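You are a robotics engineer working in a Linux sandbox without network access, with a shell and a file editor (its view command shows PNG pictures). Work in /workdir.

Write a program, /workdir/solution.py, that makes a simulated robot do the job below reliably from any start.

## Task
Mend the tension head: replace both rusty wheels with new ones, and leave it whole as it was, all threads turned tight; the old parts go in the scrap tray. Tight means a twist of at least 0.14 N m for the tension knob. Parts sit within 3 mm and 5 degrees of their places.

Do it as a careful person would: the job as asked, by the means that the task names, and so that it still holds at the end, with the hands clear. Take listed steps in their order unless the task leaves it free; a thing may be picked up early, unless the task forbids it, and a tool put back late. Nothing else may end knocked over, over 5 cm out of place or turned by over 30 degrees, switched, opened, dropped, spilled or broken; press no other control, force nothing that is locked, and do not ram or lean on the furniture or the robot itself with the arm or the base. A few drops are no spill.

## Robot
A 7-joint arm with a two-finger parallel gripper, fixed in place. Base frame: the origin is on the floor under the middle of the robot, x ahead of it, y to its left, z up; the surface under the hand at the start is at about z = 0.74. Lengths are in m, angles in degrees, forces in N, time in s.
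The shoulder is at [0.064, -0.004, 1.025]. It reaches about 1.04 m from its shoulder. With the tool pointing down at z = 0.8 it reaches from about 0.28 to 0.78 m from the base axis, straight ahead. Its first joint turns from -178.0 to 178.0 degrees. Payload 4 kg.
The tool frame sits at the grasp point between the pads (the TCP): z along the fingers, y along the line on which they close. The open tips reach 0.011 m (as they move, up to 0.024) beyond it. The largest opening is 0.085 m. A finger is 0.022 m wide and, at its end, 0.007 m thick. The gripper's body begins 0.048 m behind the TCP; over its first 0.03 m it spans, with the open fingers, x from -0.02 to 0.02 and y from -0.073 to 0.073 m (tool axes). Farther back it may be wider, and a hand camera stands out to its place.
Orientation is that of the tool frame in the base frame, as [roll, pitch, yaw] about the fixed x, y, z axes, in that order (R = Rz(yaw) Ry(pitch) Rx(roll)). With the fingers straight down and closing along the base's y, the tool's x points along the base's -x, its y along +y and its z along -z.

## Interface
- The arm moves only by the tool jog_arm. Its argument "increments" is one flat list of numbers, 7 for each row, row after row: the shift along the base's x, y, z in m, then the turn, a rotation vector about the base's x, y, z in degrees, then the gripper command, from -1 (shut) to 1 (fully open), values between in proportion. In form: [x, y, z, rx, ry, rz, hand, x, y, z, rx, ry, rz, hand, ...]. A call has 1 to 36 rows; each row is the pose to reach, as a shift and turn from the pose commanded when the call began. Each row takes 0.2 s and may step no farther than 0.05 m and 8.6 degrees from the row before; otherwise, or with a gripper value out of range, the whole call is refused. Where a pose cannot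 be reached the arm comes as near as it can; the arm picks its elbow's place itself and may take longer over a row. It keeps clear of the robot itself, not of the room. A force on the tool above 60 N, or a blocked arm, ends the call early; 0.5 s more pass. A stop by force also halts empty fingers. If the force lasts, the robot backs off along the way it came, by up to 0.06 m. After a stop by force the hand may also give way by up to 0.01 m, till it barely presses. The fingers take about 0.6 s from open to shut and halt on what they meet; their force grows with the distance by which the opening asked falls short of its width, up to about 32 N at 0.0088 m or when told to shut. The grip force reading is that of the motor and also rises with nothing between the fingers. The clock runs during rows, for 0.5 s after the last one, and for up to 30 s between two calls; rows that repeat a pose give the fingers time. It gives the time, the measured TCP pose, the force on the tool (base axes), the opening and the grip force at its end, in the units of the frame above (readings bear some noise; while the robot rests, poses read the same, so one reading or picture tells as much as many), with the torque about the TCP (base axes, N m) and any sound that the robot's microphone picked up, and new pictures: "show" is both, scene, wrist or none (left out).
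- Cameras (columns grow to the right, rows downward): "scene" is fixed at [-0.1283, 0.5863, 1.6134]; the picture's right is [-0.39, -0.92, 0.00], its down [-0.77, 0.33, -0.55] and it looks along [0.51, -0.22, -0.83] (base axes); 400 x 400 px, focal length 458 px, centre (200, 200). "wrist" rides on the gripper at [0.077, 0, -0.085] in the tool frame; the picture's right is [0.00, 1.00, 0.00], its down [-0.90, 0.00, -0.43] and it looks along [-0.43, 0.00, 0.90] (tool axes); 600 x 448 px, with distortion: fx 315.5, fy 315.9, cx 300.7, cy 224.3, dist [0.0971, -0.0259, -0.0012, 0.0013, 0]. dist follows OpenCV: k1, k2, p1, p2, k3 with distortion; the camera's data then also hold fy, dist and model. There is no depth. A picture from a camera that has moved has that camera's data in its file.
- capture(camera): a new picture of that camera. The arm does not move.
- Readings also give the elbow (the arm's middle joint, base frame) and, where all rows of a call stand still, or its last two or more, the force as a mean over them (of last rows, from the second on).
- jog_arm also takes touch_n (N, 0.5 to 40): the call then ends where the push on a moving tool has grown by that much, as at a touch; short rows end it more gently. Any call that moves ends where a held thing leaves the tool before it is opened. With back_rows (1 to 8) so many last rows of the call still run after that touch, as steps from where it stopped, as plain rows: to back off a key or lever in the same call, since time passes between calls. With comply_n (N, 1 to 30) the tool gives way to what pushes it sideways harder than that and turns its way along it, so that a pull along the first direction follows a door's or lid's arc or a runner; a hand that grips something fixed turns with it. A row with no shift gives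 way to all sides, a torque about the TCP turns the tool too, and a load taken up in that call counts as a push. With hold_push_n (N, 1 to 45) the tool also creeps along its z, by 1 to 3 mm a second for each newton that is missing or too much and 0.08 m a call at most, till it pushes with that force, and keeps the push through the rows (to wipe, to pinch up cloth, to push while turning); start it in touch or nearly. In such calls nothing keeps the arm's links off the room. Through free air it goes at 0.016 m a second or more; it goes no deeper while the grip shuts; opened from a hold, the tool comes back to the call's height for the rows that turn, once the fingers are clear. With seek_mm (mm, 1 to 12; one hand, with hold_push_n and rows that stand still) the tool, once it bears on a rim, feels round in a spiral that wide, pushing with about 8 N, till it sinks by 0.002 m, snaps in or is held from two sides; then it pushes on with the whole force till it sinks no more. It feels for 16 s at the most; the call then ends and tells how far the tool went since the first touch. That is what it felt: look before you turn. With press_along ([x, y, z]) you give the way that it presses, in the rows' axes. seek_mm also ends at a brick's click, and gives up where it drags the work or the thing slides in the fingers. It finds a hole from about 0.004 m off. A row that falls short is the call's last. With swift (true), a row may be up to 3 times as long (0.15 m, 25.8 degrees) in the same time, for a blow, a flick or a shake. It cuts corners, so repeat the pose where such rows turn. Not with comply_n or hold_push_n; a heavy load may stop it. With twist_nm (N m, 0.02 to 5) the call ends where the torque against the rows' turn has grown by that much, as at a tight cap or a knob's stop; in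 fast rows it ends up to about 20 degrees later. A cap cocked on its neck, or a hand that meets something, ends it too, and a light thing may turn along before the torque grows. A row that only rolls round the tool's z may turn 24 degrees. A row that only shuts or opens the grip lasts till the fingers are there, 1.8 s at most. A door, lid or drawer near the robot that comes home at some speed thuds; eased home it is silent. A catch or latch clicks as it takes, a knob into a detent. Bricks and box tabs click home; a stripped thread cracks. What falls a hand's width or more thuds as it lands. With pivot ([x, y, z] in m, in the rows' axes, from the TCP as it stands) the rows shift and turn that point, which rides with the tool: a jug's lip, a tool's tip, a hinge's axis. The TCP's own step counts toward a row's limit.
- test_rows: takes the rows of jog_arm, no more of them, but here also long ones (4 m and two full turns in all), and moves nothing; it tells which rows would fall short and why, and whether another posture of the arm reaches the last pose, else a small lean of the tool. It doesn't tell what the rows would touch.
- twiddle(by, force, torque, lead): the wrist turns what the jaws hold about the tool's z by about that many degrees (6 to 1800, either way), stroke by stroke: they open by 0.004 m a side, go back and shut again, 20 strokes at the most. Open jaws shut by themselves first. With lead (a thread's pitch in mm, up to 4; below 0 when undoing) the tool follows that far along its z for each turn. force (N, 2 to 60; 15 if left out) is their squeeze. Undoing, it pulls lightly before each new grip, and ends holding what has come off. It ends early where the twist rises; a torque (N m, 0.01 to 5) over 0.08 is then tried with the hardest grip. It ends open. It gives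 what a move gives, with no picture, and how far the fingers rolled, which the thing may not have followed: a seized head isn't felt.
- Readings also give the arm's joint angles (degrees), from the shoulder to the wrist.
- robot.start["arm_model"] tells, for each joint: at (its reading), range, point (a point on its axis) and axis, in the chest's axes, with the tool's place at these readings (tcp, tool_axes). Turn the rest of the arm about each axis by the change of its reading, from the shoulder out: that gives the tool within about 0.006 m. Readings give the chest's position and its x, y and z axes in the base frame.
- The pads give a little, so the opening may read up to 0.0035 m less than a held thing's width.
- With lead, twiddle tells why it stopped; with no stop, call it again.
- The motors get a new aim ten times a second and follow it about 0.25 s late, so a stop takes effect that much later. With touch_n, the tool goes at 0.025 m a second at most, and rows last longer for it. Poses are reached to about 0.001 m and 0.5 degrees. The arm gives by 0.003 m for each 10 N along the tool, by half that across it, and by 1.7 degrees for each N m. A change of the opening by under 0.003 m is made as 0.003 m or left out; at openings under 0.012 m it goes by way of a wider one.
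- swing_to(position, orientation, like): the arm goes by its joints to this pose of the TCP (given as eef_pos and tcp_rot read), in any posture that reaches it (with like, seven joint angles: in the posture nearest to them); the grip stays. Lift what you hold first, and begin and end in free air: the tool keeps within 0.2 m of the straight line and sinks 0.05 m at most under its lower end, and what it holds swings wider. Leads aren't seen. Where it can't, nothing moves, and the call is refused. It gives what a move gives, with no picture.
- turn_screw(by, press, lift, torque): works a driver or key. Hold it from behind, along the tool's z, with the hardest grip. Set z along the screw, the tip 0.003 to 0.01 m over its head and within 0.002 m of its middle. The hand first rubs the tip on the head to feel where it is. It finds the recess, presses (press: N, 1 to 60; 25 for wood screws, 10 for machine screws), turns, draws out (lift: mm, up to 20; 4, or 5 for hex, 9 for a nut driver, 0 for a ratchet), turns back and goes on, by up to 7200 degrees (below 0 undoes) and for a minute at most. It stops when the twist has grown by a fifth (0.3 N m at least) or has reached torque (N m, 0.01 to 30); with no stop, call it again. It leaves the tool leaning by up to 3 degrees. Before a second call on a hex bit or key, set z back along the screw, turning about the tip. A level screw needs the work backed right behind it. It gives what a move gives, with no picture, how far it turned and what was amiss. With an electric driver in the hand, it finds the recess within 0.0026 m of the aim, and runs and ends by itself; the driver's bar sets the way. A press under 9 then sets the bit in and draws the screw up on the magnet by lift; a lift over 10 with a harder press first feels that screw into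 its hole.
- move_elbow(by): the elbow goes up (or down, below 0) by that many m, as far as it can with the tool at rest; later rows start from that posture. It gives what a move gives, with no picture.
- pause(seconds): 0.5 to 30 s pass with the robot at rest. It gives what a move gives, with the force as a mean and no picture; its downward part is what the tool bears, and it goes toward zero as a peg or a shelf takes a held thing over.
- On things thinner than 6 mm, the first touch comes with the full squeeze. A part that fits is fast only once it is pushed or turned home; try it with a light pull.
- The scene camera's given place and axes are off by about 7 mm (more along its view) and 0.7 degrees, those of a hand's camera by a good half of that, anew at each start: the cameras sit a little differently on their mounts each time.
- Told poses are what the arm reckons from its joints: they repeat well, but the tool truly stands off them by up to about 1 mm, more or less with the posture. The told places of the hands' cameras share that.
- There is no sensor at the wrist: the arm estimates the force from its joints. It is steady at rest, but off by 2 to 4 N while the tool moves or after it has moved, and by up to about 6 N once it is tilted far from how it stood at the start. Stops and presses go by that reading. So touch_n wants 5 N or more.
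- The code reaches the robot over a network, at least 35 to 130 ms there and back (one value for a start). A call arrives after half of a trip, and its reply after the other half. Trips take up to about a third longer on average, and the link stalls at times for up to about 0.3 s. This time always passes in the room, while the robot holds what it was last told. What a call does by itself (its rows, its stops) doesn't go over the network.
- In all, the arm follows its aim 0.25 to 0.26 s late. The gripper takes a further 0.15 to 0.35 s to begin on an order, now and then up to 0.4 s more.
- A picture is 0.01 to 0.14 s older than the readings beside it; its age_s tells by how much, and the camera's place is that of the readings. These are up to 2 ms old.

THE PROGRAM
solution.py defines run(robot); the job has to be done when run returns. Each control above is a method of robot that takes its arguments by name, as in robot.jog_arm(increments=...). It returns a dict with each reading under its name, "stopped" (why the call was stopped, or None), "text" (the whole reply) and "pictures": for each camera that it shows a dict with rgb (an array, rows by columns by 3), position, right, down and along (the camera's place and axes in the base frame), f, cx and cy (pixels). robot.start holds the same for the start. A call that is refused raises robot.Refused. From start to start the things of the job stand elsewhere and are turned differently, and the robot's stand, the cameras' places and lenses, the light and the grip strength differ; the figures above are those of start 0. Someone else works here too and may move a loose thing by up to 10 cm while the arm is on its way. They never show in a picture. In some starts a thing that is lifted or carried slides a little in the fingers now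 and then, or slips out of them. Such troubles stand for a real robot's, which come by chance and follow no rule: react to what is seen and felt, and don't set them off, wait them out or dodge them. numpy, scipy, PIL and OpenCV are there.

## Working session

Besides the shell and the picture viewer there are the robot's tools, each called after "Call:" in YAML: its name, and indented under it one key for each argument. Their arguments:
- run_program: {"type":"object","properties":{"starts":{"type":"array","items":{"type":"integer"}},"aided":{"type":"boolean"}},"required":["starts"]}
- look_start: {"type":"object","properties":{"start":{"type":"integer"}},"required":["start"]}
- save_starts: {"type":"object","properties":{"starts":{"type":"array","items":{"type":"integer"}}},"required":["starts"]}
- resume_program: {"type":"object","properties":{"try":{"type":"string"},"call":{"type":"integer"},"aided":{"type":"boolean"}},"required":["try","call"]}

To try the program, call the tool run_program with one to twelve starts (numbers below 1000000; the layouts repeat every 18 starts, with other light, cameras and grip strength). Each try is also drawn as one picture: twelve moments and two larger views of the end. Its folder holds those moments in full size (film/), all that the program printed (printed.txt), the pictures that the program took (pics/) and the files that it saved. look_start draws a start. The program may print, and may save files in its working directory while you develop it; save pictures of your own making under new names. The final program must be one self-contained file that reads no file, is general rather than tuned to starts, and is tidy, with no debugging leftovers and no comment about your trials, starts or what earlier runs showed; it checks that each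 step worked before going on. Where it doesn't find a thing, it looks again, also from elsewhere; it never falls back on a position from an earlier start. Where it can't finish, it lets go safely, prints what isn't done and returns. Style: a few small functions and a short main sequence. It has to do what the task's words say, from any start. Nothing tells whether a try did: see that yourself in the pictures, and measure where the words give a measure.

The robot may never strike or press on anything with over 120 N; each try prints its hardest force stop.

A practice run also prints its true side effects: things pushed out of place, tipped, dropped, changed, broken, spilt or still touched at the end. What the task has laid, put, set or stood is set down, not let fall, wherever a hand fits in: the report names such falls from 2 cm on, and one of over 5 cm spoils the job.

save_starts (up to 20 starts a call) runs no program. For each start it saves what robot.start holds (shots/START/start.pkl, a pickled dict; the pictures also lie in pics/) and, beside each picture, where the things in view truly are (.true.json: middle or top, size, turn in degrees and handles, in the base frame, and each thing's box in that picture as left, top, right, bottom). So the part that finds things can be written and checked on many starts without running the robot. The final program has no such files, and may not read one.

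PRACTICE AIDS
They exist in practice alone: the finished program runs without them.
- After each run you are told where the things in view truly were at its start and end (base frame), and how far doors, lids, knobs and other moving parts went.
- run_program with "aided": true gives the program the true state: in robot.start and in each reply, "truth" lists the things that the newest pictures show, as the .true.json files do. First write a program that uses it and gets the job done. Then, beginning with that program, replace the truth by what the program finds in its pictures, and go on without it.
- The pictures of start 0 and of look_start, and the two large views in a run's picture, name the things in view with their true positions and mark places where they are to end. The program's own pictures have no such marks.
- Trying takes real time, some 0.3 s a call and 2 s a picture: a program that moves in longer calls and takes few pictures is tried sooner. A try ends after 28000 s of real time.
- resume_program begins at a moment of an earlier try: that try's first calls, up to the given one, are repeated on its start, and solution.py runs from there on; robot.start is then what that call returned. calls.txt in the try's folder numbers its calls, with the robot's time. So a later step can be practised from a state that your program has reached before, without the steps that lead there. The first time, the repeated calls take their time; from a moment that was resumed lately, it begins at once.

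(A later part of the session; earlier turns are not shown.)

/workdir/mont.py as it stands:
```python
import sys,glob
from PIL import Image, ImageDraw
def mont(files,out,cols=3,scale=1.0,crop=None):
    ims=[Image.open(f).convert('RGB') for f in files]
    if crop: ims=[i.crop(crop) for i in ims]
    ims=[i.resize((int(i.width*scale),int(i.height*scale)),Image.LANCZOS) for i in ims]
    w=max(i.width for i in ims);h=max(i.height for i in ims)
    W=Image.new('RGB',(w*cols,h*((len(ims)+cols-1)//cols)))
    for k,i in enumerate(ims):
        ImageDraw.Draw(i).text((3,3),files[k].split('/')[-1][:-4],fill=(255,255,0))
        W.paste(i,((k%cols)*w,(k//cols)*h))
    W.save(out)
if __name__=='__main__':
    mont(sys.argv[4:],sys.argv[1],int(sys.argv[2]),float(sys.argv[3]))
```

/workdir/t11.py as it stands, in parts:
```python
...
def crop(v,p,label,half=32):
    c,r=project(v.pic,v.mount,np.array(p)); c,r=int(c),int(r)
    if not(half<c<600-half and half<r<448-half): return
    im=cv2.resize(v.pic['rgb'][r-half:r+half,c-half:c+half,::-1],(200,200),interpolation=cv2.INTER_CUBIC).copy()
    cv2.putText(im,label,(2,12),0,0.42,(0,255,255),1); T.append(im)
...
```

View /workdir/m3009.png

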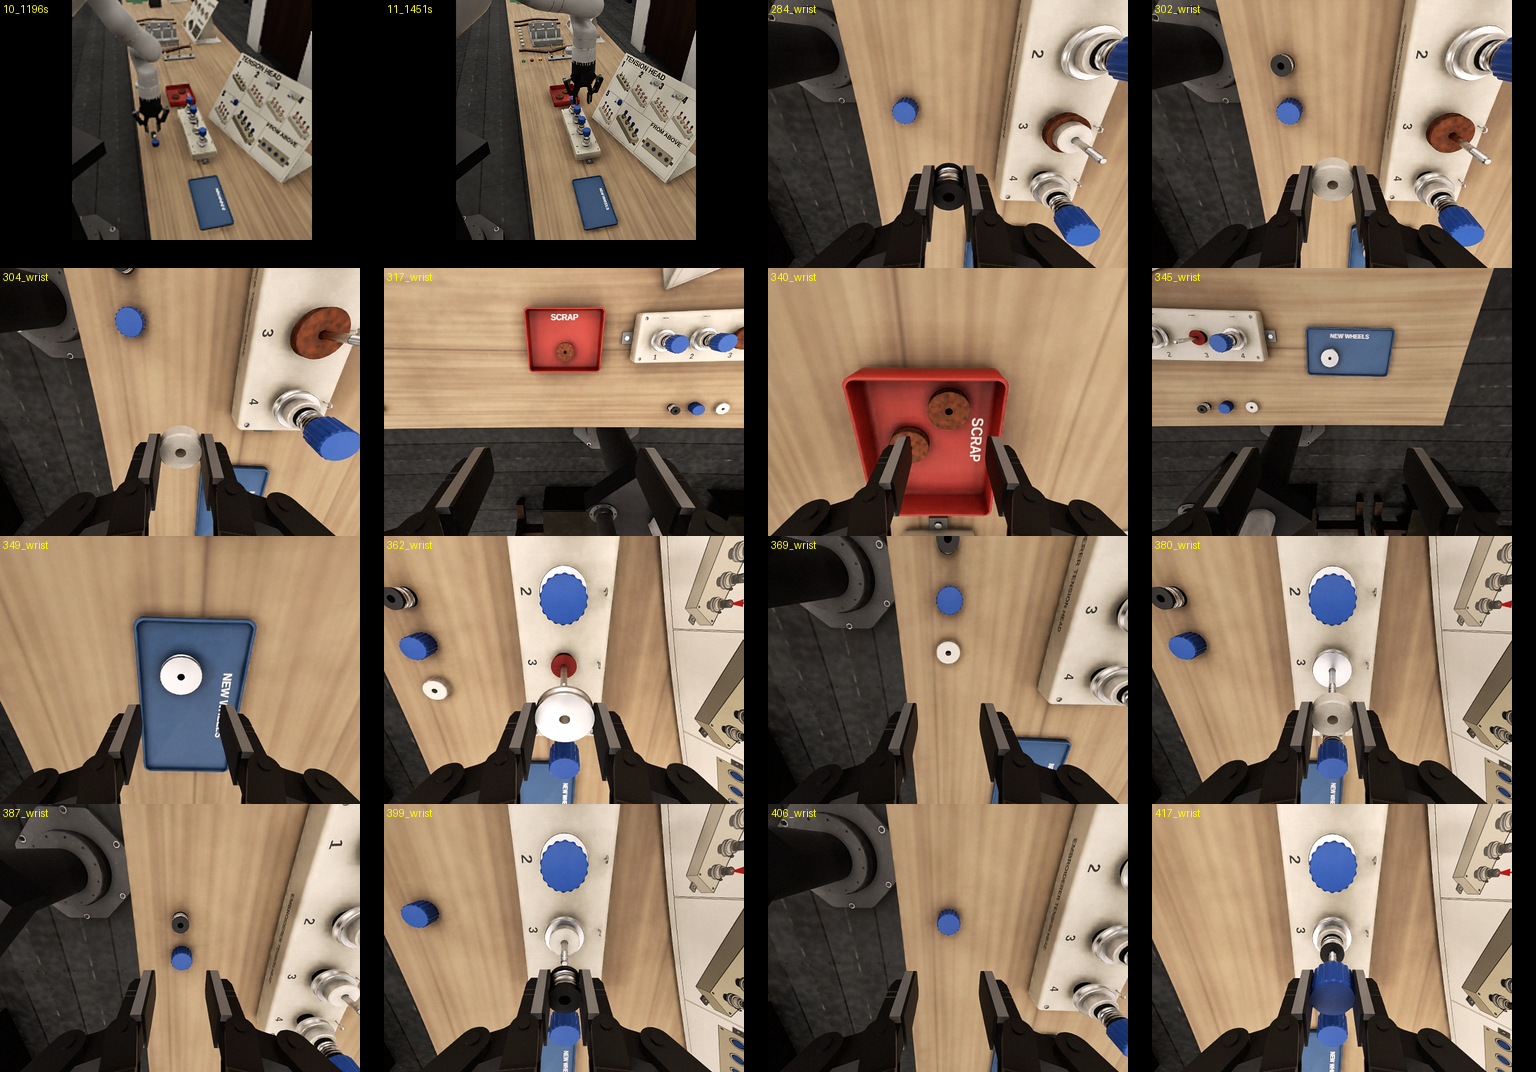

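Call:
run_program:
  starts: [3012,3013,3014,3015,3016,3017,3018,3019,3020,3021,3022,3023]

```text
start 3012: the program ran to its end; ended at 1493 s after 433 calls; force stops 0; side effects: none; picture: runs/028_start3012/film.png
truly, at the start (base frame, m): tension wheel middle [0.528, 0.305, 0.749], turned -122.0 degrees; pressure disc middle [0.225, 0.511, 0.803], turned -45.0 degrees; spring barrel middle [0.225, 0.511, 0.818], turned -45.0 degrees; tension wheel middle [0.273, 0.463, 0.793], turned -45.0 degrees; pressure disc middle [0.273, 0.463, 0.803], turned -45.0 degrees; spring barrel middle [0.273, 0.463, 0.818], turned -45.0 degrees; tension wheel middle [0.596, 0.262, 0.749], turned -122.0 degrees; pressure disc middle [0.321, 0.414, 0.803], turned -45.0 degrees; spring barrel middle [0.321, 0.414, 0.818], turned -45.0 degrees; tension wheel middle [0.369, 0.366, 0.793], turned -45.0 degrees; pressure disc middle [0.369, 0.366, 0.803], turned -45.0 degrees; spring barrel middle [0.369, 0.366, 0.818], turned -45.0 degrees; tension knob middle [0.225, 0.511, 0.838], turned -45.0 degrees; tension knob middle [0.273, 0.463, 0.838], turned -45.0 degrees; tension knob middle [0.321, 0.414, 0.838], turned -45.0 degrees; tension knob middle [0.369, 0.366, 0.838], turned -45.0 degrees
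truly, at the end (base frame, m): tension wheel middle [0.225, 0.51, 0.793], turned 135.0 degrees; pressure disc middle [0.224, 0.511, 0.803], turned -45.0 degrees; spring barrel middle [0.224, 0.511, 0.818], turned -45.0 degrees; tension wheel middle [0.273, 0.463, 0.793], turned -45.0 degrees; pressure disc middle [0.273, 0.463, 0.803], turned -45.0 degrees; spring barrel middle [0.273, 0.463, 0.818], turned -45.0 degrees; tension wheel middle [0.321, 0.415, 0.793], turned 62.0 degrees; pressure disc middle [0.321, 0.414, 0.803], turned -45.0 degrees; spring barrel middle [0.321, 0.414, 0.818], turned -45.0 degrees; tension wheel middle [0.369, 0.366, 0.793], turned -45.0 degrees; pressure disc middle [0.369, 0.366, 0.803], turned -45.0 degrees; spring barrel middle [0.369, 0.366, 0.818], turned -45.0 degrees; tension knob middle [0.225, 0.511, 0.838], turned -45.0 degrees; tension knob middle [0.273, 0.463, 0.838], turned -45.0 degrees; tension knob middle [0.321, 0.414, 0.839], turned -45.0 degrees; tension knob middle [0.369, 0.366, 0.838], turned -45.0 degrees
both wheels are replaced

start 3013: the program ran to its end; ended at 1482 s after 436 calls; force stops 0; side effects: none; picture: runs/028_start3013/film.png
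truly, at the start (base frame, m): tension wheel middle [0.588, 0.134, 0.749], turned -106.0 degrees; pressure disc middle [0.402, 0.475, 0.803], turned -45.0 degrees; spring barrel middle [0.402, 0.475, 0.818], turned -45.0 degrees; tension wheel middle [0.45, 0.427, 0.793], turned -45.0 degrees; pressure disc middle [0.45, 0.427, 0.803], turned -45.0 degrees; spring barrel middle [0.45, 0.427, 0.818], turned -45.0 degrees; tension wheel middle [0.665, 0.113, 0.749], turned -106.0 degrees; pressure disc middle [0.498, 0.379, 0.803], turned -45.0 degrees; spring barrel middle [0.498, 0.379, 0.818], turned -45.0 degrees; tension wheel middle [0.546, 0.331, 0.793], turned -45.0 degrees; pressure disc middle [0.546, 0.331, 0.803], turned -45.0 degrees; spring barrel middle [0.546, 0.331, 0.818], turned -45.0 degrees; tension knob middle [0.402, 0.475, 0.838], turned -45.0 degrees; tension knob middle [0.45, 0.427, 0.838], turned -45.0 degrees; tension knob middle [0.498, 0.379, 0.838], turned -45.0 degrees; tension knob middle [0.546, 0.331, 0.838], turned -45.0 degrees
truly, at the end (base frame, m): tension wheel middle [0.402, 0.476, 0.793], turned -106.0 degrees; pressure disc middle [0.401, 0.475, 0.803], turned -45.0 degrees; spring barrel middle [0.402, 0.475, 0.818], turned -45.0 degrees; tension wheel middle [0.45, 0.427, 0.793], turned -45.0 degrees; pressure disc middle [0.45, 0.427, 0.803], turned -45.0 degrees; spring barrel middle [0.45, 0.427, 0.818], turned -45.0 degrees; tension wheel middle [0.498, 0.38, 0.793], turned -106.0 degrees; pressure disc middle [0.497, 0.379, 0.803], turned -45.0 degrees; spring barrel middle [0.498, 0.379, 0.818], turned -45.0 degrees; tension wheel middle [0.546, 0.331, 0.793], turned -45.0 degrees; pressure disc middle [0.546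, 0.331, 0.803], turned -45.0 degrees; spring barrel middle [0.546, 0.331, 0.818], turned -45.0 degrees; tension knob middle [0.402, 0.475, 0.838], turned -46.0 degrees; tension knob middle [0.45, 0.427, 0.838], turned -45.0 degrees; tension knob middle [0.498, 0.379, 0.838], turned -46.0 degrees; tension knob middle [0.546, 0.331, 0.838], turned -45.0 degrees
both wheels are replaced

start 3014: the program ran to its end; ended at 1463 s after 415 calls; force stops 0; side effects: none; picture: runs/028_start3014/film.png
truly, at the start (base frame, m): tension wheel middle [0.609, 0.038, 0.749], turned -100.0 degrees; pressure disc middle [0.402, 0.405, 0.803], turned -45.0 degrees; spring barrel middle [0.402, 0.405, 0.818], turned -45.0 degrees; tension wheel middle [0.45, 0.356, 0.793], turned -45.0 degrees; pressure disc middle [0.45, 0.356, 0.803], turned -45.0 degrees; spring barrel middle [0.45, 0.356, 0.818], turned -45.0 degrees; tension wheel middle [0.688, 0.024, 0.749], turned -100.0 degrees; pressure disc middle [0.498, 0.308, 0.803], turned -45.0 degrees; spring barrel middle [0.498, 0.308, 0.818], turned -45.0 degrees; tension wheel middle [0.546, 0.26, 0.793], turned -45.0 degrees; pressure disc middle [0.546, 0.26, 0.803], turned -45.0 degrees; spring barrel middle [0.546, 0.26, 0.818], turned -45.0 degrees; tension knob middle [0.402, 0.405, 0.838], turned -45.0 degrees; tension knob middle [0.45, 0.356, 0.838], turned -45.0 degrees; tension knob middle [0.498, 0.308, 0.838], turned -45.0 degrees; tension knob middle [0.546, 0.26, 0.838], turned -45.0 degrees
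truly, at the end (base frame, m): tension wheel middle [0.497, 0.309, 0.793], turned -100.0 degrees; pressure disc middle [0.401, 0.404, 0.803], turned -45.0 degrees; tension wheel middle [0.45, 0.356, 0.793], turned -45.0 degrees; tension wheel middle [0.402, 0.404, 0.793], turned -100.0 degrees; pressure disc middle [0.497, 0.309, 0.803], turned -45.0 degrees; spring barrel middle [0.497, 0.309, 0.818], turned -45.0 degrees; tension wheel middle [0.546, 0.26, 0.793], turned -45.0 degrees; pressure disc middle [0.546, 0.26, 0.803], turned -45.0 degrees; spring barrel middle [0.546, 0.26, 0.818], turned -45.0 degrees; tension knob middle [0.402, 0.405, 0.839], turned -45.0 degrees; tension knob middle [0.45, 0.356, 0.838], turned -45.0 degrees; tension knob middle [0.498, 0.308, 0.839], turned -44.0 degrees; tension knob middle [0.546, 0.26, 0.838], turned -45.0 degrees; rusty wheel middle [0.259, 0.51, 0.749], turned -45.0 degrees; rusty wheel middle [0.257, 0.567, 0.749], turned -45.0 degrees; tension scrap top [0.273, 0.528, 0.744], turned -45.0 degrees
both wheels are replaced

start 3015: the program ran to its end; ended at 1500 s after 446 calls; force stops 0; side effects: none; picture: runs/028_start3015/film.png
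truly, at the start (base frame, m): tension wheel middle [0.576, 0.412, 0.749], turned -118.0 degrees; pressure disc middle [0.295, 0.581, 0.803], turned -45.0 degrees; spring barrel middle [0.295, 0.581, 0.818], turned -45.0 degrees; tension wheel middle [0.344, 0.533, 0.793], turned -45.0 degrees; pressure disc middle [0.344, 0.533, 0.803], turned -45.0 degrees; spring barrel middle [0.344, 0.533, 0.818], turned -45.0 degrees; tension wheel middle [0.647, 0.375, 0.749], turned -118.0 degrees; pressure disc middle [0.392, 0.485, 0.803], turned -45.0 degrees; spring barrel middle [0.392, 0.485, 0.818], turned -45.0 degrees; tension wheel middle [0.44, 0.437, 0.793], turned -45.0 degrees; pressure disc middle [0.44, 0.437, 0.803], turned -45.0 degrees; spring barrel middle [0.44, 0.437, 0.818], turned -45.0 degrees; tension knob middle [0.295, 0.581, 0.838], turned -45.0 degrees; tension knob middle [0.344, 0.533, 0.838], turned -45.0 degrees; tension knob middle [0.392, 0.485, 0.838], turned -45.0 degrees; tension knob middle [0.44, 0.437, 0.838], turned -45.0 degrees
truly, at the end (base frame, m): tension wheel middle [0.296, 0.581, 0.793], turned 49.0 degrees; pressure disc middle [0.296, 0.582, 0.803], turned -45.0 degrees; tension wheel middle [0.344, 0.533, 0.793], turned -45.0 degrees; pressure disc middle [0.344, 0.533, 0.803], turned -45.0 degrees; tension wheel middle [0.391, 0.485, 0.793], turned 62.0 degrees; pressure disc middle [0.392, 0.486, 0.803], turned -45.0 degrees; spring barrel middle [0.391, 0.485, 0.818], turned -46.0 degrees; tension wheel middle [0.44, 0.437, 0.793], turned -45.0 degrees; pressure disc middle [0.44, 0.437, 0.803], turned -45.0 degrees; spring barrel middle [0.44, 0.437, 0.818], turned -45.0 degrees; tension knob middle [0.295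, 0.581, 0.838], turned -46.0 degrees; tension knob middle [0.344, 0.533, 0.838], turned -45.0 degrees; tension knob middle [0.392, 0.485, 0.839], turned -46.0 degrees; tension knob middle [0.44, 0.437, 0.838], turned -45.0 degrees; rusty wheel middle [0.166, 0.672, 0.749], turned -45.0 degrees; rusty wheel middle [0.128, 0.712, 0.749], turned -45.0 degrees
the new wheel slipped out; trying again
the rusty wheel slipped out; trying again
both wheels are replaced

start 3016: the program ran to its end; ended at 1514 s after 425 calls; force stops 0; side effects: none; picture: runs/028_start3016/film.png
truly, at the start (base frame, m): tension wheel middle [0.7, 0.143, 0.749], turned -140.0 degrees; pressure disc middle [0.402, 0.405, 0.803], turned -45.0 degrees; tension wheel middle [0.45, 0.356, 0.793], turned -45.0 degrees; pressure disc middle [0.45, 0.356, 0.803], turned -45.0 degrees; tension wheel middle [0.752, 0.082, 0.749], turned -140.0 degrees; pressure disc middle [0.498, 0.308, 0.803], turned -45.0 degrees; spring barrel middle [0.498, 0.308, 0.818], turned -45.0 degrees; tension wheel middle [0.546, 0.26, 0.793], turned -45.0 degrees; pressure disc middle [0.546, 0.26, 0.803], turned -45.0 degrees; spring barrel middle [0.546, 0.26, 0.818], turned -45.0 degrees; tension knob middle [0.402, 0.405, 0.838], turned -45.0 degrees; tension knob middle [0.45, 0.356, 0.838], turned -45.0 degrees; tension knob middle [0.498, 0.308, 0.838], turned -45.0 degrees; tension knob middle [0.546, 0.26, 0.838], turned -45.0 degrees; rusty wheel middle [0.402, 0.405, 0.793], turned -45.0 degrees; rusty wheel middle [0.498, 0.308, 0.793], turned -45.0 degrees
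truly, at the end (base frame, m): tension wheel middle [0.402, 0.404, 0.793], turned 114.0 degrees; pressure disc middle [0.401, 0.405, 0.803], turned -45.0 degrees; tension wheel middle [0.45, 0.356, 0.793], turned -45.0 degrees; pressure disc middle [0.45, 0.356, 0.803], turned -45.0 degrees; tension wheel middle [0.497, 0.309, 0.793], turned -141.0 degrees; pressure disc middle [0.498, 0.308, 0.803], turned -45.0 degrees; spring barrel middle [0.498, 0.308, 0.818], turned -45.0 degrees; tension wheel middle [0.546, 0.26, 0.793], turned -45.0 degrees; pressure disc middle [0.546, 0.26, 0.803], turned -45.0 degrees; spring barrel middle [0.546, 0.26, 0.818], turned -45.0 degrees; tension knob middle [0.402, 0.405, 0.839], turned -45.0 degrees; tension knob middle [0.45, 0.356, 0.838], turned -45.0 degrees; tension knob middle [0.498, 0.308, 0.838], turned -45.0 degrees; tension knob middle [0.546, 0.26, 0.838], turned -45.0 degrees; rusty wheel middle [0.26, 0.512, 0.749], turned -45.0 degrees; rusty wheel middle [0.259, 0.567, 0.749], turned -44.0 degrees
both wheels are replaced

start 3017: the program ran to its end; ended at 1470 s after 425 calls; force stops 0; side effects: none; picture: runs/028_start3017/film.png
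truly, at the start (base frame, m): tension wheel middle [0.66, 0.166, 0.749], turned -110.0 degrees; pressure disc middle [0.402, 0.475, 0.803], turned -45.0 degrees; tension wheel middle [0.45, 0.427, 0.793], turned -45.0 degrees; pressure disc middle [0.45, 0.427, 0.803], turned -45.0 degrees; tension wheel middle [0.735, 0.139, 0.749], turned -110.0 degrees; pressure disc middle [0.498, 0.379, 0.803], turned -45.0 degrees; tension wheel middle [0.546, 0.331, 0.793], turned -45.0 degrees; pressure disc middle [0.546, 0.331, 0.803], turned -45.0 degrees; spring barrel middle [0.546, 0.331, 0.818], turned -45.0 degrees; tension knob middle [0.402, 0.475, 0.838], turned -45.0 degrees; tension knob middle [0.45, 0.427, 0.838], turned -45.0 degrees; tension knob middle [0.498, 0.379, 0.838], turned -45.0 degrees; tension knob middle [0.546, 0.331, 0.838], turned -45.0 degrees; rusty wheel middle [0.402, 0.475, 0.793], turned -45.0 degrees; rusty wheel middle [0.498, 0.379, 0.793], turned -45.0 degrees; tension scrap top [0.276, 0.601, 0.744], turned -45.0 degrees
truly, at the end (base frame, m): tension wheel middle [0.402, 0.475, 0.793], turned -117.0 degrees; pressure disc middle [0.402, 0.476, 0.803], turned -45.0 degrees; tension wheel middle [0.45, 0.427, 0.793], turned -45.0 degrees; pressure disc middle [0.45, 0.427, 0.803], turned -45.0 degrees; tension wheel middle [0.498, 0.379, 0.793], turned -111.0 degrees; pressure disc middle [0.498, 0.379, 0.803], turned -45.0 degrees; spring barrel middle [0.498, 0.379, 0.818], turned -44.0 degrees; tension wheel middle [0.546, 0.331, 0.793], turned -45.0 degrees; pressure disc middle [0.546, 0.331, 0.803], turned -45.0 degrees; spring barrel middle [0.546, 0.331, 0.818], turned -45.0 degrees; tension knob middle [0.402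, 0.475, 0.838], turned -46.0 degrees; tension knob middle [0.45, 0.427, 0.838], turned -45.0 degrees; tension knob middle [0.498, 0.379, 0.839], turned -44.0 degrees; tension knob middle [0.546, 0.331, 0.838], turned -45.0 degrees; rusty wheel middle [0.26, 0.584, 0.749], turned -45.0 degrees; rusty wheel middle [0.258, 0.641, 0.749], turned -45.0 degrees
both wheels are replaced

start 3018: the program ran to its end; ended at 1469 s after 424 calls; force stops 0; side effects: none; picture: runs/028_start3018/film.png
truly, at the start (base frame, m): tension wheel middle [0.651, 0.267, 0.749], turned -137.0 degrees; pressure disc middle [0.331, 0.475, 0.803], turned -45.0 degrees; tension wheel middle [0.379, 0.427, 0.793], turned -45.0 degrees; pressure disc middle [0.379, 0.427, 0.803], turned -45.0 degrees; spring barrel middle [0.379, 0.427, 0.818], turned -45.0 degrees; tension wheel middle [0.705, 0.208, 0.749], turned -137.0 degrees; pressure disc middle [0.427, 0.379, 0.803], turned -45.0 degrees; spring barrel middle [0.427, 0.379, 0.818], turned -45.0 degrees; tension wheel middle [0.475, 0.331, 0.793], turned -45.0 degrees; pressure disc middle [0.475, 0.331, 0.803], turned -45.0 degrees; spring barrel middle [0.475, 0.331, 0.818], turned -45.0 degrees; tension knob middle [0.331, 0.475, 0.838], turned -45.0 degrees; tension knob middle [0.379, 0.427, 0.838], turned -45.0 degrees; tension knob middle [0.427, 0.379, 0.838], turned -45.0 degrees; tension knob middle [0.475, 0.331, 0.838], turned -45.0 degrees; rusty wheel middle [0.331, 0.475, 0.793], turned -45.0 degrees
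truly, at the end (base frame, m): tension wheel middle [0.331, 0.475, 0.793], turned 88.0 degrees; pressure disc middle [0.33, 0.475, 0.803], turned -44.0 degrees; tension wheel middle [0.379, 0.427, 0.793], turned -45.0 degrees; pressure disc middle [0.379, 0.427, 0.803], turned -45.0 degrees; tension wheel middle [0.427, 0.379, 0.793], turned 88.0 degrees; pressure disc middle [0.427, 0.379, 0.803], turned -45.0 degrees; spring barrel middle [0.427, 0.379, 0.818], turned -42.0 degrees; tension wheel middle [0.475, 0.331, 0.793], turned -45.0 degrees; pressure disc middle [0.475, 0.331, 0.803], turned -45.0 degrees; spring barrel middle [0.475, 0.331, 0.818], turned -45.0 degrees; tension knob middle [0.331, 0.475, 0.839], turned -46.0 degrees; tension knob middle [0.379, 0.427, 0.838], turned -45.0 degrees; tension knob middle [0.427, 0.379, 0.838], turned -46.0 degrees; tension knob middle [0.475, 0.331, 0.838], turned -45.0 degrees; rusty wheel middle [0.188, 0.582, 0.749], turned -45.0 degrees; rusty wheel middle [0.187, 0.636, 0.749], turned -45.0 degrees
both wheels are replaced

start 3019: the program ran to its end; ended at 1473 s after 421 calls; force stops 0; side effects: none; picture: runs/028_start3019/film.png
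truly, at the start (base frame, m): tension wheel middle [0.442, 0.191, 0.749], turned -130.0 degrees; pressure disc middle [0.331, 0.475, 0.803], turned -45.0 degrees; spring barrel middle [0.331, 0.475, 0.818], turned -45.0 degrees; tension wheel middle [0.379, 0.427, 0.793], turned -45.0 degrees; pressure disc middle [0.379, 0.427, 0.803], turned -45.0 degrees; spring barrel middle [0.379, 0.427, 0.818], turned -45.0 degrees; tension wheel middle [0.503, 0.139, 0.749], turned -130.0 degrees; pressure disc middle [0.427, 0.379, 0.803], turned -45.0 degrees; spring barrel middle [0.427, 0.379, 0.818], turned -45.0 degrees; tension wheel middle [0.475, 0.331, 0.793], turned -45.0 degrees; pressure disc middle [0.475, 0.331, 0.803], turned -45.0 degrees; spring barrel middle [0.475, 0.331, 0.818], turned -45.0 degrees; tension knob middle [0.331, 0.475, 0.838], turned -45.0 degrees; tension knob middle [0.379, 0.427, 0.838], turned -45.0 degrees; tension knob middle [0.427, 0.379, 0.838], turned -45.0 degrees; tension knob middle [0.475, 0.331, 0.838], turned -45.0 degrees
truly, at the end (base frame, m): tension wheel middle [0.331, 0.475, 0.793], turned -130.0 degrees; pressure disc middle [0.33, 0.475, 0.803], turned -45.0 degrees; tension wheel middle [0.379, 0.427, 0.793], turned -45.0 degrees; pressure disc middle [0.379, 0.427, 0.803], turned -45.0 degrees; tension wheel middle [0.427, 0.379, 0.793], turned -130.0 degrees; pressure disc middle [0.427, 0.379, 0.803], turned -45.0 degrees; spring barrel middle [0.427, 0.379, 0.818], turned -45.0 degrees; tension wheel middle [0.475, 0.331, 0.793], turned -45.0 degrees; pressure disc middle [0.475, 0.331, 0.803], turned -45.0 degrees; spring barrel middle [0.475, 0.331, 0.818], turned -45.0 degrees; tension knob middle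 [0.331, 0.475, 0.838], turned -46.0 degrees; tension knob middle [0.379, 0.427, 0.838], turned -45.0 degrees; tension knob middle [0.427, 0.379, 0.838], turned -46.0 degrees; tension knob middle [0.475, 0.331, 0.838], turned -45.0 degrees; rusty wheel middle [0.185, 0.581, 0.749], turned -45.0 degrees; rusty wheel middle [0.188, 0.638, 0.749], turned -45.0 degrees
both wheels are replaced

start 3020: the program ran to its end; ended at 1510 s after 438 calls; force stops 0; side effects: none; picture: runs/028_start3020/film.png
truly, at the start (base frame, m): tension wheel middle [0.451, 0.281, 0.749], turned -133.0 degrees; pressure disc middle [0.402, 0.546, 0.803], turned -45.0 degrees; spring barrel middle [0.402, 0.546, 0.818], turned -45.0 degrees; tension wheel middle [0.45, 0.498, 0.793], turned -45.0 degrees; pressure disc middle [0.45, 0.498, 0.803], turned -45.0 degrees; spring barrel middle [0.45, 0.498, 0.818], turned -45.0 degrees; tension wheel middle [0.509, 0.226, 0.749], turned -133.0 degrees; pressure disc middle [0.498, 0.45, 0.803], turned -45.0 degrees; spring barrel middle [0.498, 0.45, 0.818], turned -45.0 degrees; tension wheel middle [0.546, 0.402, 0.793], turned -45.0 degrees; pressure disc middle [0.546, 0.402, 0.803], turned -45.0 degrees; spring barrel middle [0.546, 0.402, 0.818], turned -45.0 degrees; tension knob middle [0.402, 0.546, 0.838], turned -45.0 degrees; tension knob middle [0.45, 0.498, 0.838], turned -45.0 degrees; tension knob middle [0.498, 0.45, 0.838], turned -45.0 degrees; tension knob middle [0.546, 0.402, 0.838], turned -45.0 degrees
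truly, at the end (base frame, m): tension wheel middle [0.497, 0.45, 0.793], turned -133.0 degrees; pressure disc middle [0.401, 0.546, 0.803], turned -44.0 degrees; tension wheel middle [0.45, 0.498, 0.793], turned -45.0 degrees; pressure disc middle [0.45, 0.498, 0.803], turned -45.0 degrees; tension wheel middle [0.402, 0.546, 0.793], turned -138.0 degrees; pressure disc middle [0.497, 0.45, 0.803], turned -44.0 degrees; spring barrel middle [0.498, 0.45, 0.818], turned -45.0 degrees; tension wheel middle [0.546, 0.402, 0.793], turned -45.0 degrees; pressure disc middle [0.546, 0.402, 0.803], turned -45.0 degrees; spring barrel middle [0.546, 0.402, 0.818], turned -45.0 degrees; tension knob middle [0.402, 0.546, 0.838], turned -45.0 degrees; tension knob middle [0.45, 0.498, 0.838], turned -45.0 degrees; tension knob middle [0.498, 0.45, 0.839], turned -45.0 degrees; tension knob middle [0.546, 0.402, 0.838], turned -45.0 degrees; rusty wheel middle [0.268, 0.648, 0.749], turned -45.0 degrees; rusty wheel middle [0.25, 0.7, 0.749], turned -45.0 degrees
both wheels are replaced

start 3021: the program ran to its end; ended at 1466 s after 425 calls; force stops 0; side effects: none; picture: runs/028_start3021/film.png
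truly, at the start (base frame, m): tension wheel middle [0.537, 0.322, 0.749], turned -123.0 degrees; pressure disc middle [0.295, 0.581, 0.803], turned -45.0 degrees; spring barrel middle [0.295, 0.581, 0.818], turned -45.0 degrees; tension wheel middle [0.344, 0.533, 0.793], turned -45.0 degrees; pressure disc middle [0.344, 0.533, 0.803], turned -45.0 degrees; spring barrel middle [0.344, 0.533, 0.818], turned -45.0 degrees; tension wheel middle [0.604, 0.278, 0.749], turned -123.0 degrees; pressure disc middle [0.392, 0.485, 0.803], turned -45.0 degrees; spring barrel middle [0.392, 0.485, 0.818], turned -45.0 degrees; tension wheel middle [0.44, 0.437, 0.793], turned -45.0 degrees; pressure disc middle [0.44, 0.437, 0.803], turned -45.0 degrees; spring barrel middle [0.44, 0.437, 0.818], turned -45.0 degrees; tension knob middle [0.295, 0.581, 0.838], turned -45.0 degrees; tension knob middle [0.344, 0.533, 0.838], turned -45.0 degrees; tension knob middle [0.392, 0.485, 0.838], turned -45.0 degrees; tension knob middle [0.44, 0.437, 0.838], turned -45.0 degrees
truly, at the end (base frame, m): tension wheel middle [0.392, 0.486, 0.793], turned -122.0 degrees; pressure disc middle [0.296, 0.582, 0.803], turned -45.0 degrees; spring barrel middle [0.296, 0.581, 0.818], turned -45.0 degrees; tension wheel middle [0.344, 0.533, 0.793], turned -45.0 degrees; pressure disc middle [0.344, 0.533, 0.803], turned -45.0 degrees; spring barrel middle [0.344, 0.533, 0.818], turned -45.0 degrees; tension wheel middle [0.296, 0.582, 0.793], turned -109.0 degrees; pressure disc middle [0.392, 0.485, 0.803], turned -45.0 degrees; spring barrel middle [0.392, 0.485, 0.818], turned -45.0 degrees; tension wheel middle [0.44, 0.437, 0.793], turned -45.0 degrees; pressure disc middle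 [0.44, 0.437, 0.803], turned -45.0 degrees; spring barrel middle [0.44, 0.437, 0.818], turned -45.0 degrees; tension knob middle [0.295, 0.581, 0.839], turned -45.0 degrees; tension knob middle [0.344, 0.533, 0.838], turned -45.0 degrees; tension knob middle [0.392, 0.485, 0.838], turned -46.0 degrees; tension knob middle [0.44, 0.437, 0.838], turned -45.0 degrees
both wheels are replaced

start 3022: the program ran to its end; ended at 1439 s after 417 calls; force stops 0; side effects: none; picture: runs/028_start3022/film.png
truly, at the start (base frame, m): tension wheel middle [0.558, 0.345, 0.749], turned -154.0 degrees; pressure disc middle [0.295, 0.581, 0.803], turned -45.0 degrees; spring barrel middle [0.295, 0.581, 0.818], turned -45.0 degrees; tension wheel middle [0.344, 0.533, 0.793], turned -45.0 degrees; pressure disc middle [0.344, 0.533, 0.803], turned -45.0 degrees; spring barrel middle [0.344, 0.533, 0.818], turned -45.0 degrees; tension wheel middle [0.593, 0.274, 0.749], turned -154.0 degrees; pressure disc middle [0.392, 0.485, 0.803], turned -45.0 degrees; spring barrel middle [0.392, 0.485, 0.818], turned -45.0 degrees; tension wheel middle [0.44, 0.437, 0.793], turned -45.0 degrees; pressure disc middle [0.44, 0.437, 0.803], turned -45.0 degrees; spring barrel middle [0.44, 0.437, 0.818], turned -45.0 degrees; tension knob middle [0.295, 0.581, 0.838], turned -45.0 degrees; tension knob middle [0.344, 0.533, 0.838], turned -45.0 degrees; tension knob middle [0.392, 0.485, 0.838], turned -45.0 degrees; tension knob middle [0.44, 0.437, 0.838], turned -45.0 degrees
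truly, at the end (base frame, m): tension wheel middle [0.391, 0.485, 0.793], turned 99.0 degrees; tension wheel middle [0.344, 0.533, 0.793], turned -45.0 degrees; pressure disc middle [0.391, 0.485, 0.803], turned -45.0 degrees; spring barrel middle [0.391, 0.485, 0.818], turned -45.0 degrees; tension wheel middle [0.44, 0.437, 0.793], turned -45.0 degrees; pressure disc middle [0.44, 0.437, 0.803], turned -45.0 degrees; spring barrel middle [0.44, 0.437, 0.818], turned -45.0 degrees; tension knob middle [0.344, 0.533, 0.838], turned -45.0 degrees; tension knob middle [0.392, 0.485, 0.839], turned -46.0 degrees; tension knob middle [0.44, 0.437, 0.838], turned -45.0 degrees; rusty wheel middle [0.163, 0.674, 0.749], turned -45.0 degrees; rusty wheel middle [0.123, 0.712, 0.749], turned -44.0 degrees; tension scrap top [0.164, 0.703, 0.744], turned -45.0 degrees; spares tray middle [0.584, 0.314, 0.744], turned -64.0 degrees; tension head leaflet middle [0.591, 0.725, 0.873], turned -37.0 degrees; scrap tray middle [0.164, 0.703, 0.755], turned -45.0 degrees
both wheels are replaced

start 3023: the program ran to its end; ended at 1503 s after 427 calls; force stops 0; side effects: none; picture: runs/028_start3023/film.png
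truly, at the start (base frame, m): tension wheel middle [0.56, 0.233, 0.749], turned -138.0 degrees; pressure disc middle [0.295, 0.511, 0.803], turned -45.0 degrees; spring barrel middle [0.295, 0.511, 0.818], turned -45.0 degrees; tension wheel middle [0.344, 0.463, 0.793], turned -45.0 degrees; pressure disc middle [0.344, 0.463, 0.803], turned -45.0 degrees; spring barrel middle [0.344, 0.463, 0.818], turned -45.0 degrees; tension wheel middle [0.613, 0.174, 0.749], turned -138.0 degrees; pressure disc middle [0.392, 0.414, 0.803], turned -45.0 degrees; spring barrel middle [0.392, 0.414, 0.818], turned -45.0 degrees; tension wheel middle [0.44, 0.366, 0.793], turned -45.0 degrees; pressure disc middle [0.44, 0.366, 0.803], turned -45.0 degrees; spring barrel middle [0.44, 0.366, 0.818], turned -45.0 degrees; tension knob middle [0.295, 0.511, 0.838], turned -45.0 degrees; tension knob middle [0.344, 0.463, 0.838], turned -45.0 degrees; tension knob middle [0.392, 0.414, 0.838], turned -45.0 degrees; tension knob middle [0.44, 0.366, 0.838], turned -45.0 degrees
truly, at the end (base frame, m): tension wheel middle [0.295, 0.511, 0.793], turned -138.0 degrees; pressure disc middle [0.296, 0.511, 0.803], turned -45.0 degrees; spring barrel middle [0.295, 0.511, 0.818], turned -45.0 degrees; tension wheel middle [0.344, 0.463, 0.793], turned -45.0 degrees; pressure disc middle [0.344, 0.463, 0.803], turned -45.0 degrees; spring barrel middle [0.344, 0.463, 0.818], turned -45.0 degrees; tension wheel middle [0.392, 0.414, 0.793], turned -138.0 degrees; pressure disc middle [0.392, 0.414, 0.803], turned -45.0 degrees; spring barrel middle [0.391, 0.415, 0.818], turned -45.0 degrees; tension wheel middle [0.44, 0.366, 0.793], turned -45.0 degrees; pressure disc middle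 [0.44, 0.366, 0.803], turned -45.0 degrees; spring barrel middle [0.44, 0.366, 0.818], turned -45.0 degrees; tension knob middle [0.295, 0.511, 0.838], turned -46.0 degrees; tension knob middle [0.344, 0.463, 0.838], turned -45.0 degrees; tension knob middle [0.392, 0.414, 0.838], turned -60.0 degrees; tension knob middle [0.44, 0.366, 0.838], turned -45.0 degrees
both wheels are replaced
```

```bash
cd /workdir && python3 - <<'E'
import glob
from PIL import Image, ImageDraw
fs=[sorted(glob.glob(f'runs/028_start{s}/film/*.png'))[-1] for s in range(3012,3024)]
ims=[Image.open(f).convert('RGB').crop((120,0,520,400)) for f in fs]
w,h=ims[0].size
W=Image.new('RGB',(w*4,h*3))
for k,i in enumerate(ims):
    ImageDraw.Draw(i).text((3,3),str(3012+k),fill=(255,255,0))
    W.paste(i,((k%4)*w,(k//4)*h))
W.save('ends028.png')
E
cat runs/027_start*/printed.txt runs/028_start*/printed.txt | sort | uniq -c; grep -l slipped runs/02[78]_start*/printed.txt | wc -l
for d in runs/027_start* runs/028_start*; do cmp -s $d/solution.py solution.py || echo differs $d; done; grep -n -E "open\(|truth|pickle|imwrite|np\.save" solution.py
```

```text
     24 both wheels are replaced
      1 the fingers did not close on the pressure disc; looking again
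      1 the fingers did not get down round the pressure disc; looking again
      1 the fingers did not get down round the rusty wheel; looking again
      3 the new wheel slipped out; trying again
      4 the rusty wheel slipped out; trying again
      4 the spring barrel slipped out; trying again
      1 the tension knob slipped out; trying again
6
```

View /workdir/ends028.png

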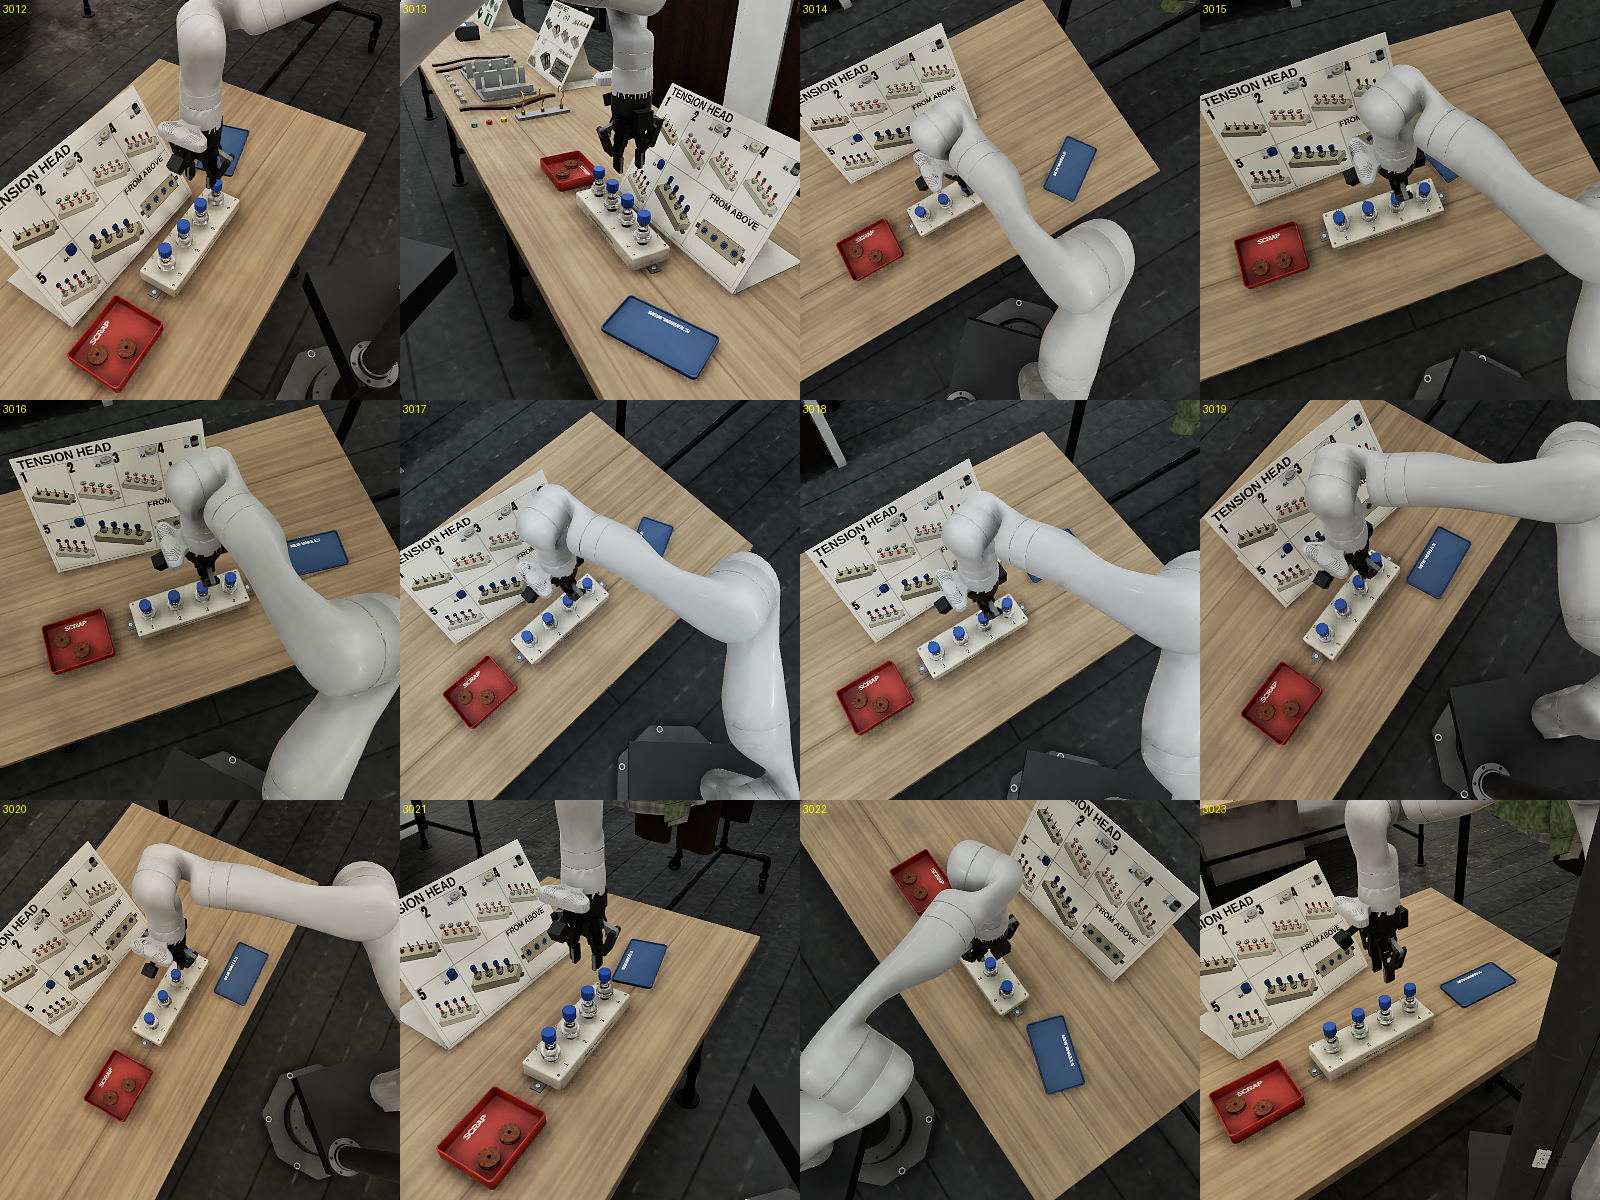

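View /workdir/runs/028_start3022/film.png

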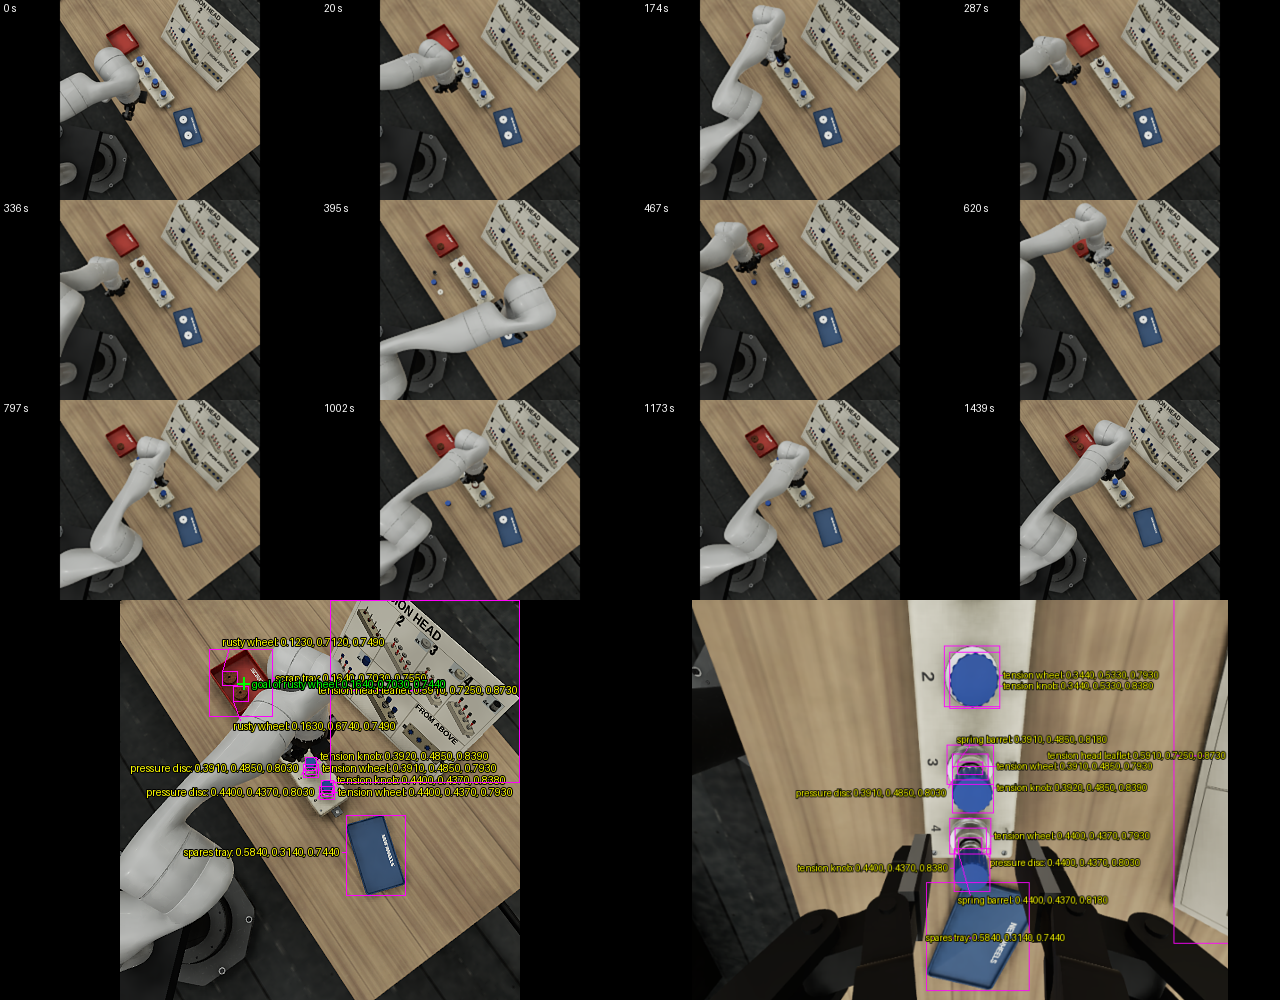

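```bash
cd /workdir && ls runs/028_start3022/pics | grep wrist.png | tr '\n' ' ' && python3 mont.py m3022.png 3 0.85 $(ls runs/028_start3022/pics/*wrist*.png | awk -F/ '{split($NF,a,"_"); if (a[1]+0>=195 && a[1]+0<=350) print}' | head -9)
```

```text
000_wrist.png 002_wrist.png 005_wrist.png 007_wrist.png 011_wrist.png 013_wrist.png 020_wrist.png 048_wrist.png 067_wrist.png 085_wrist.png 087_wrist.png 101_wrist.png 124_wrist.png 129_wrist.png 134_wrist.png 147_wrist.png 154_wrist.png 166_wrist.png 174_wrist.png 186_wrist.png 193_wrist.png 205_wrist.png 239_wrist.png 266_wrist.png 285_wrist.png 303_wrist.png 305_wrist.png 317_wrist.png 340_wrist.png 345_wrist.png 350_wrist.png 363_wrist.png 371_wrist.png 382_wrist.png 390_wrist.png 401_wrist.png 409_wrist.png 420_wrist.png 
```

View /workdir/m3022.png

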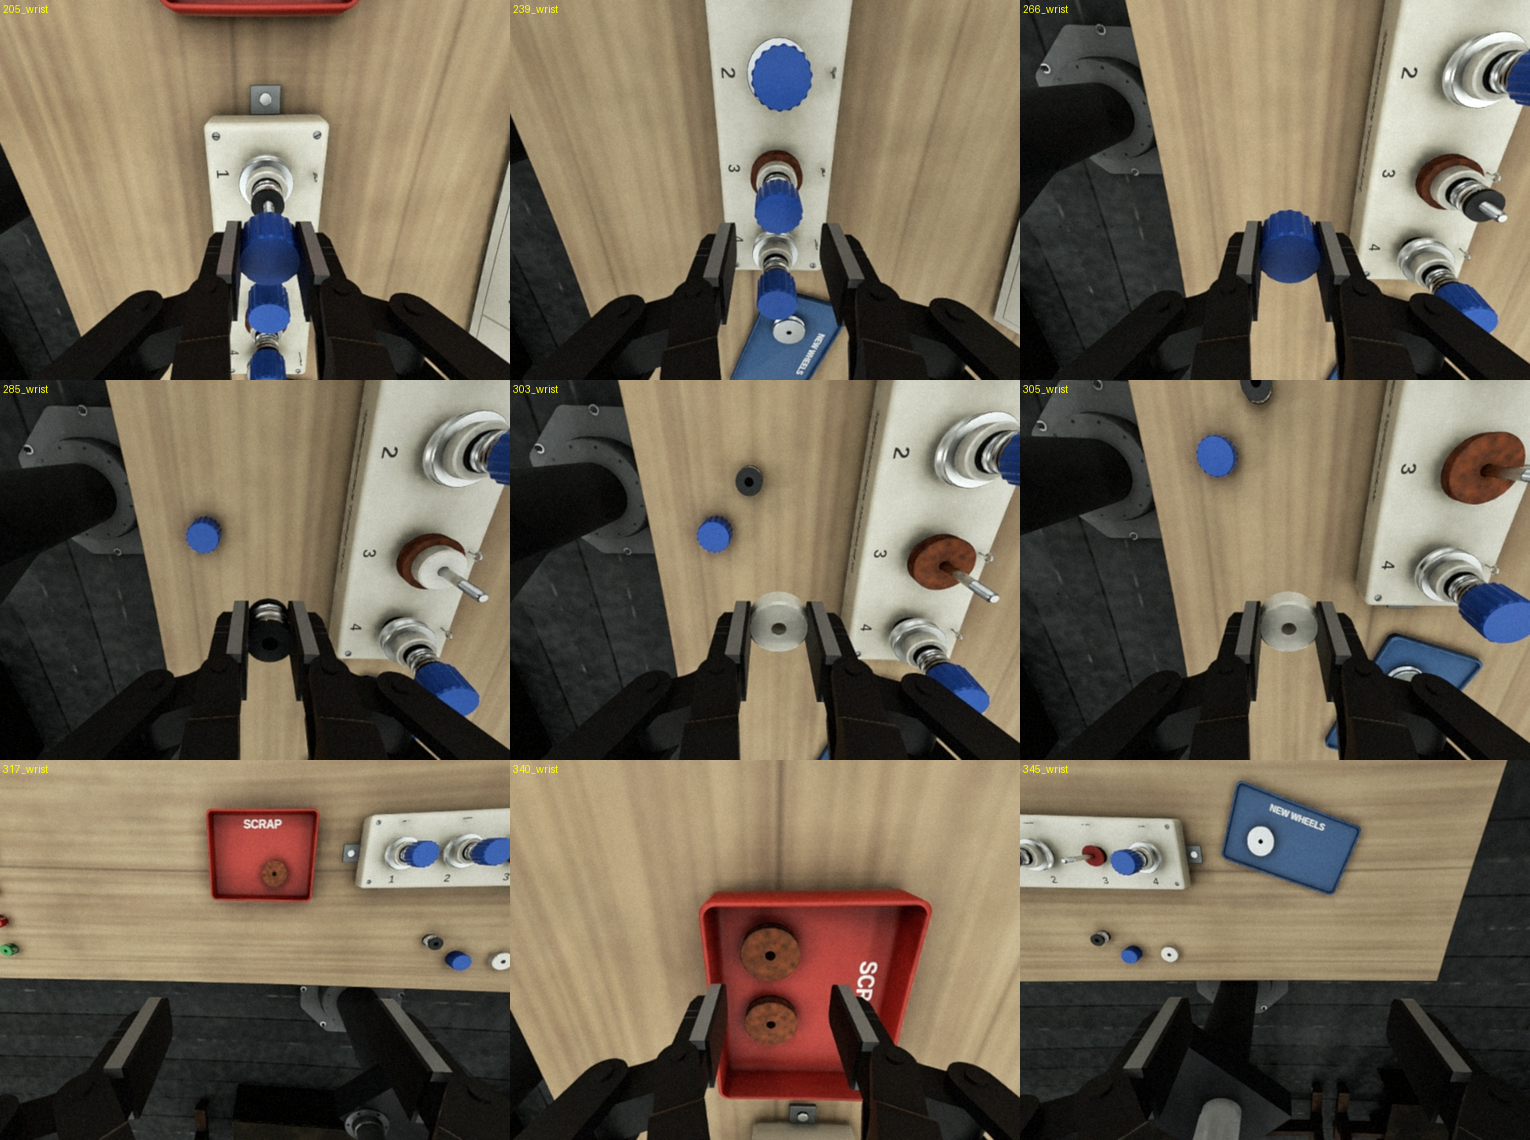

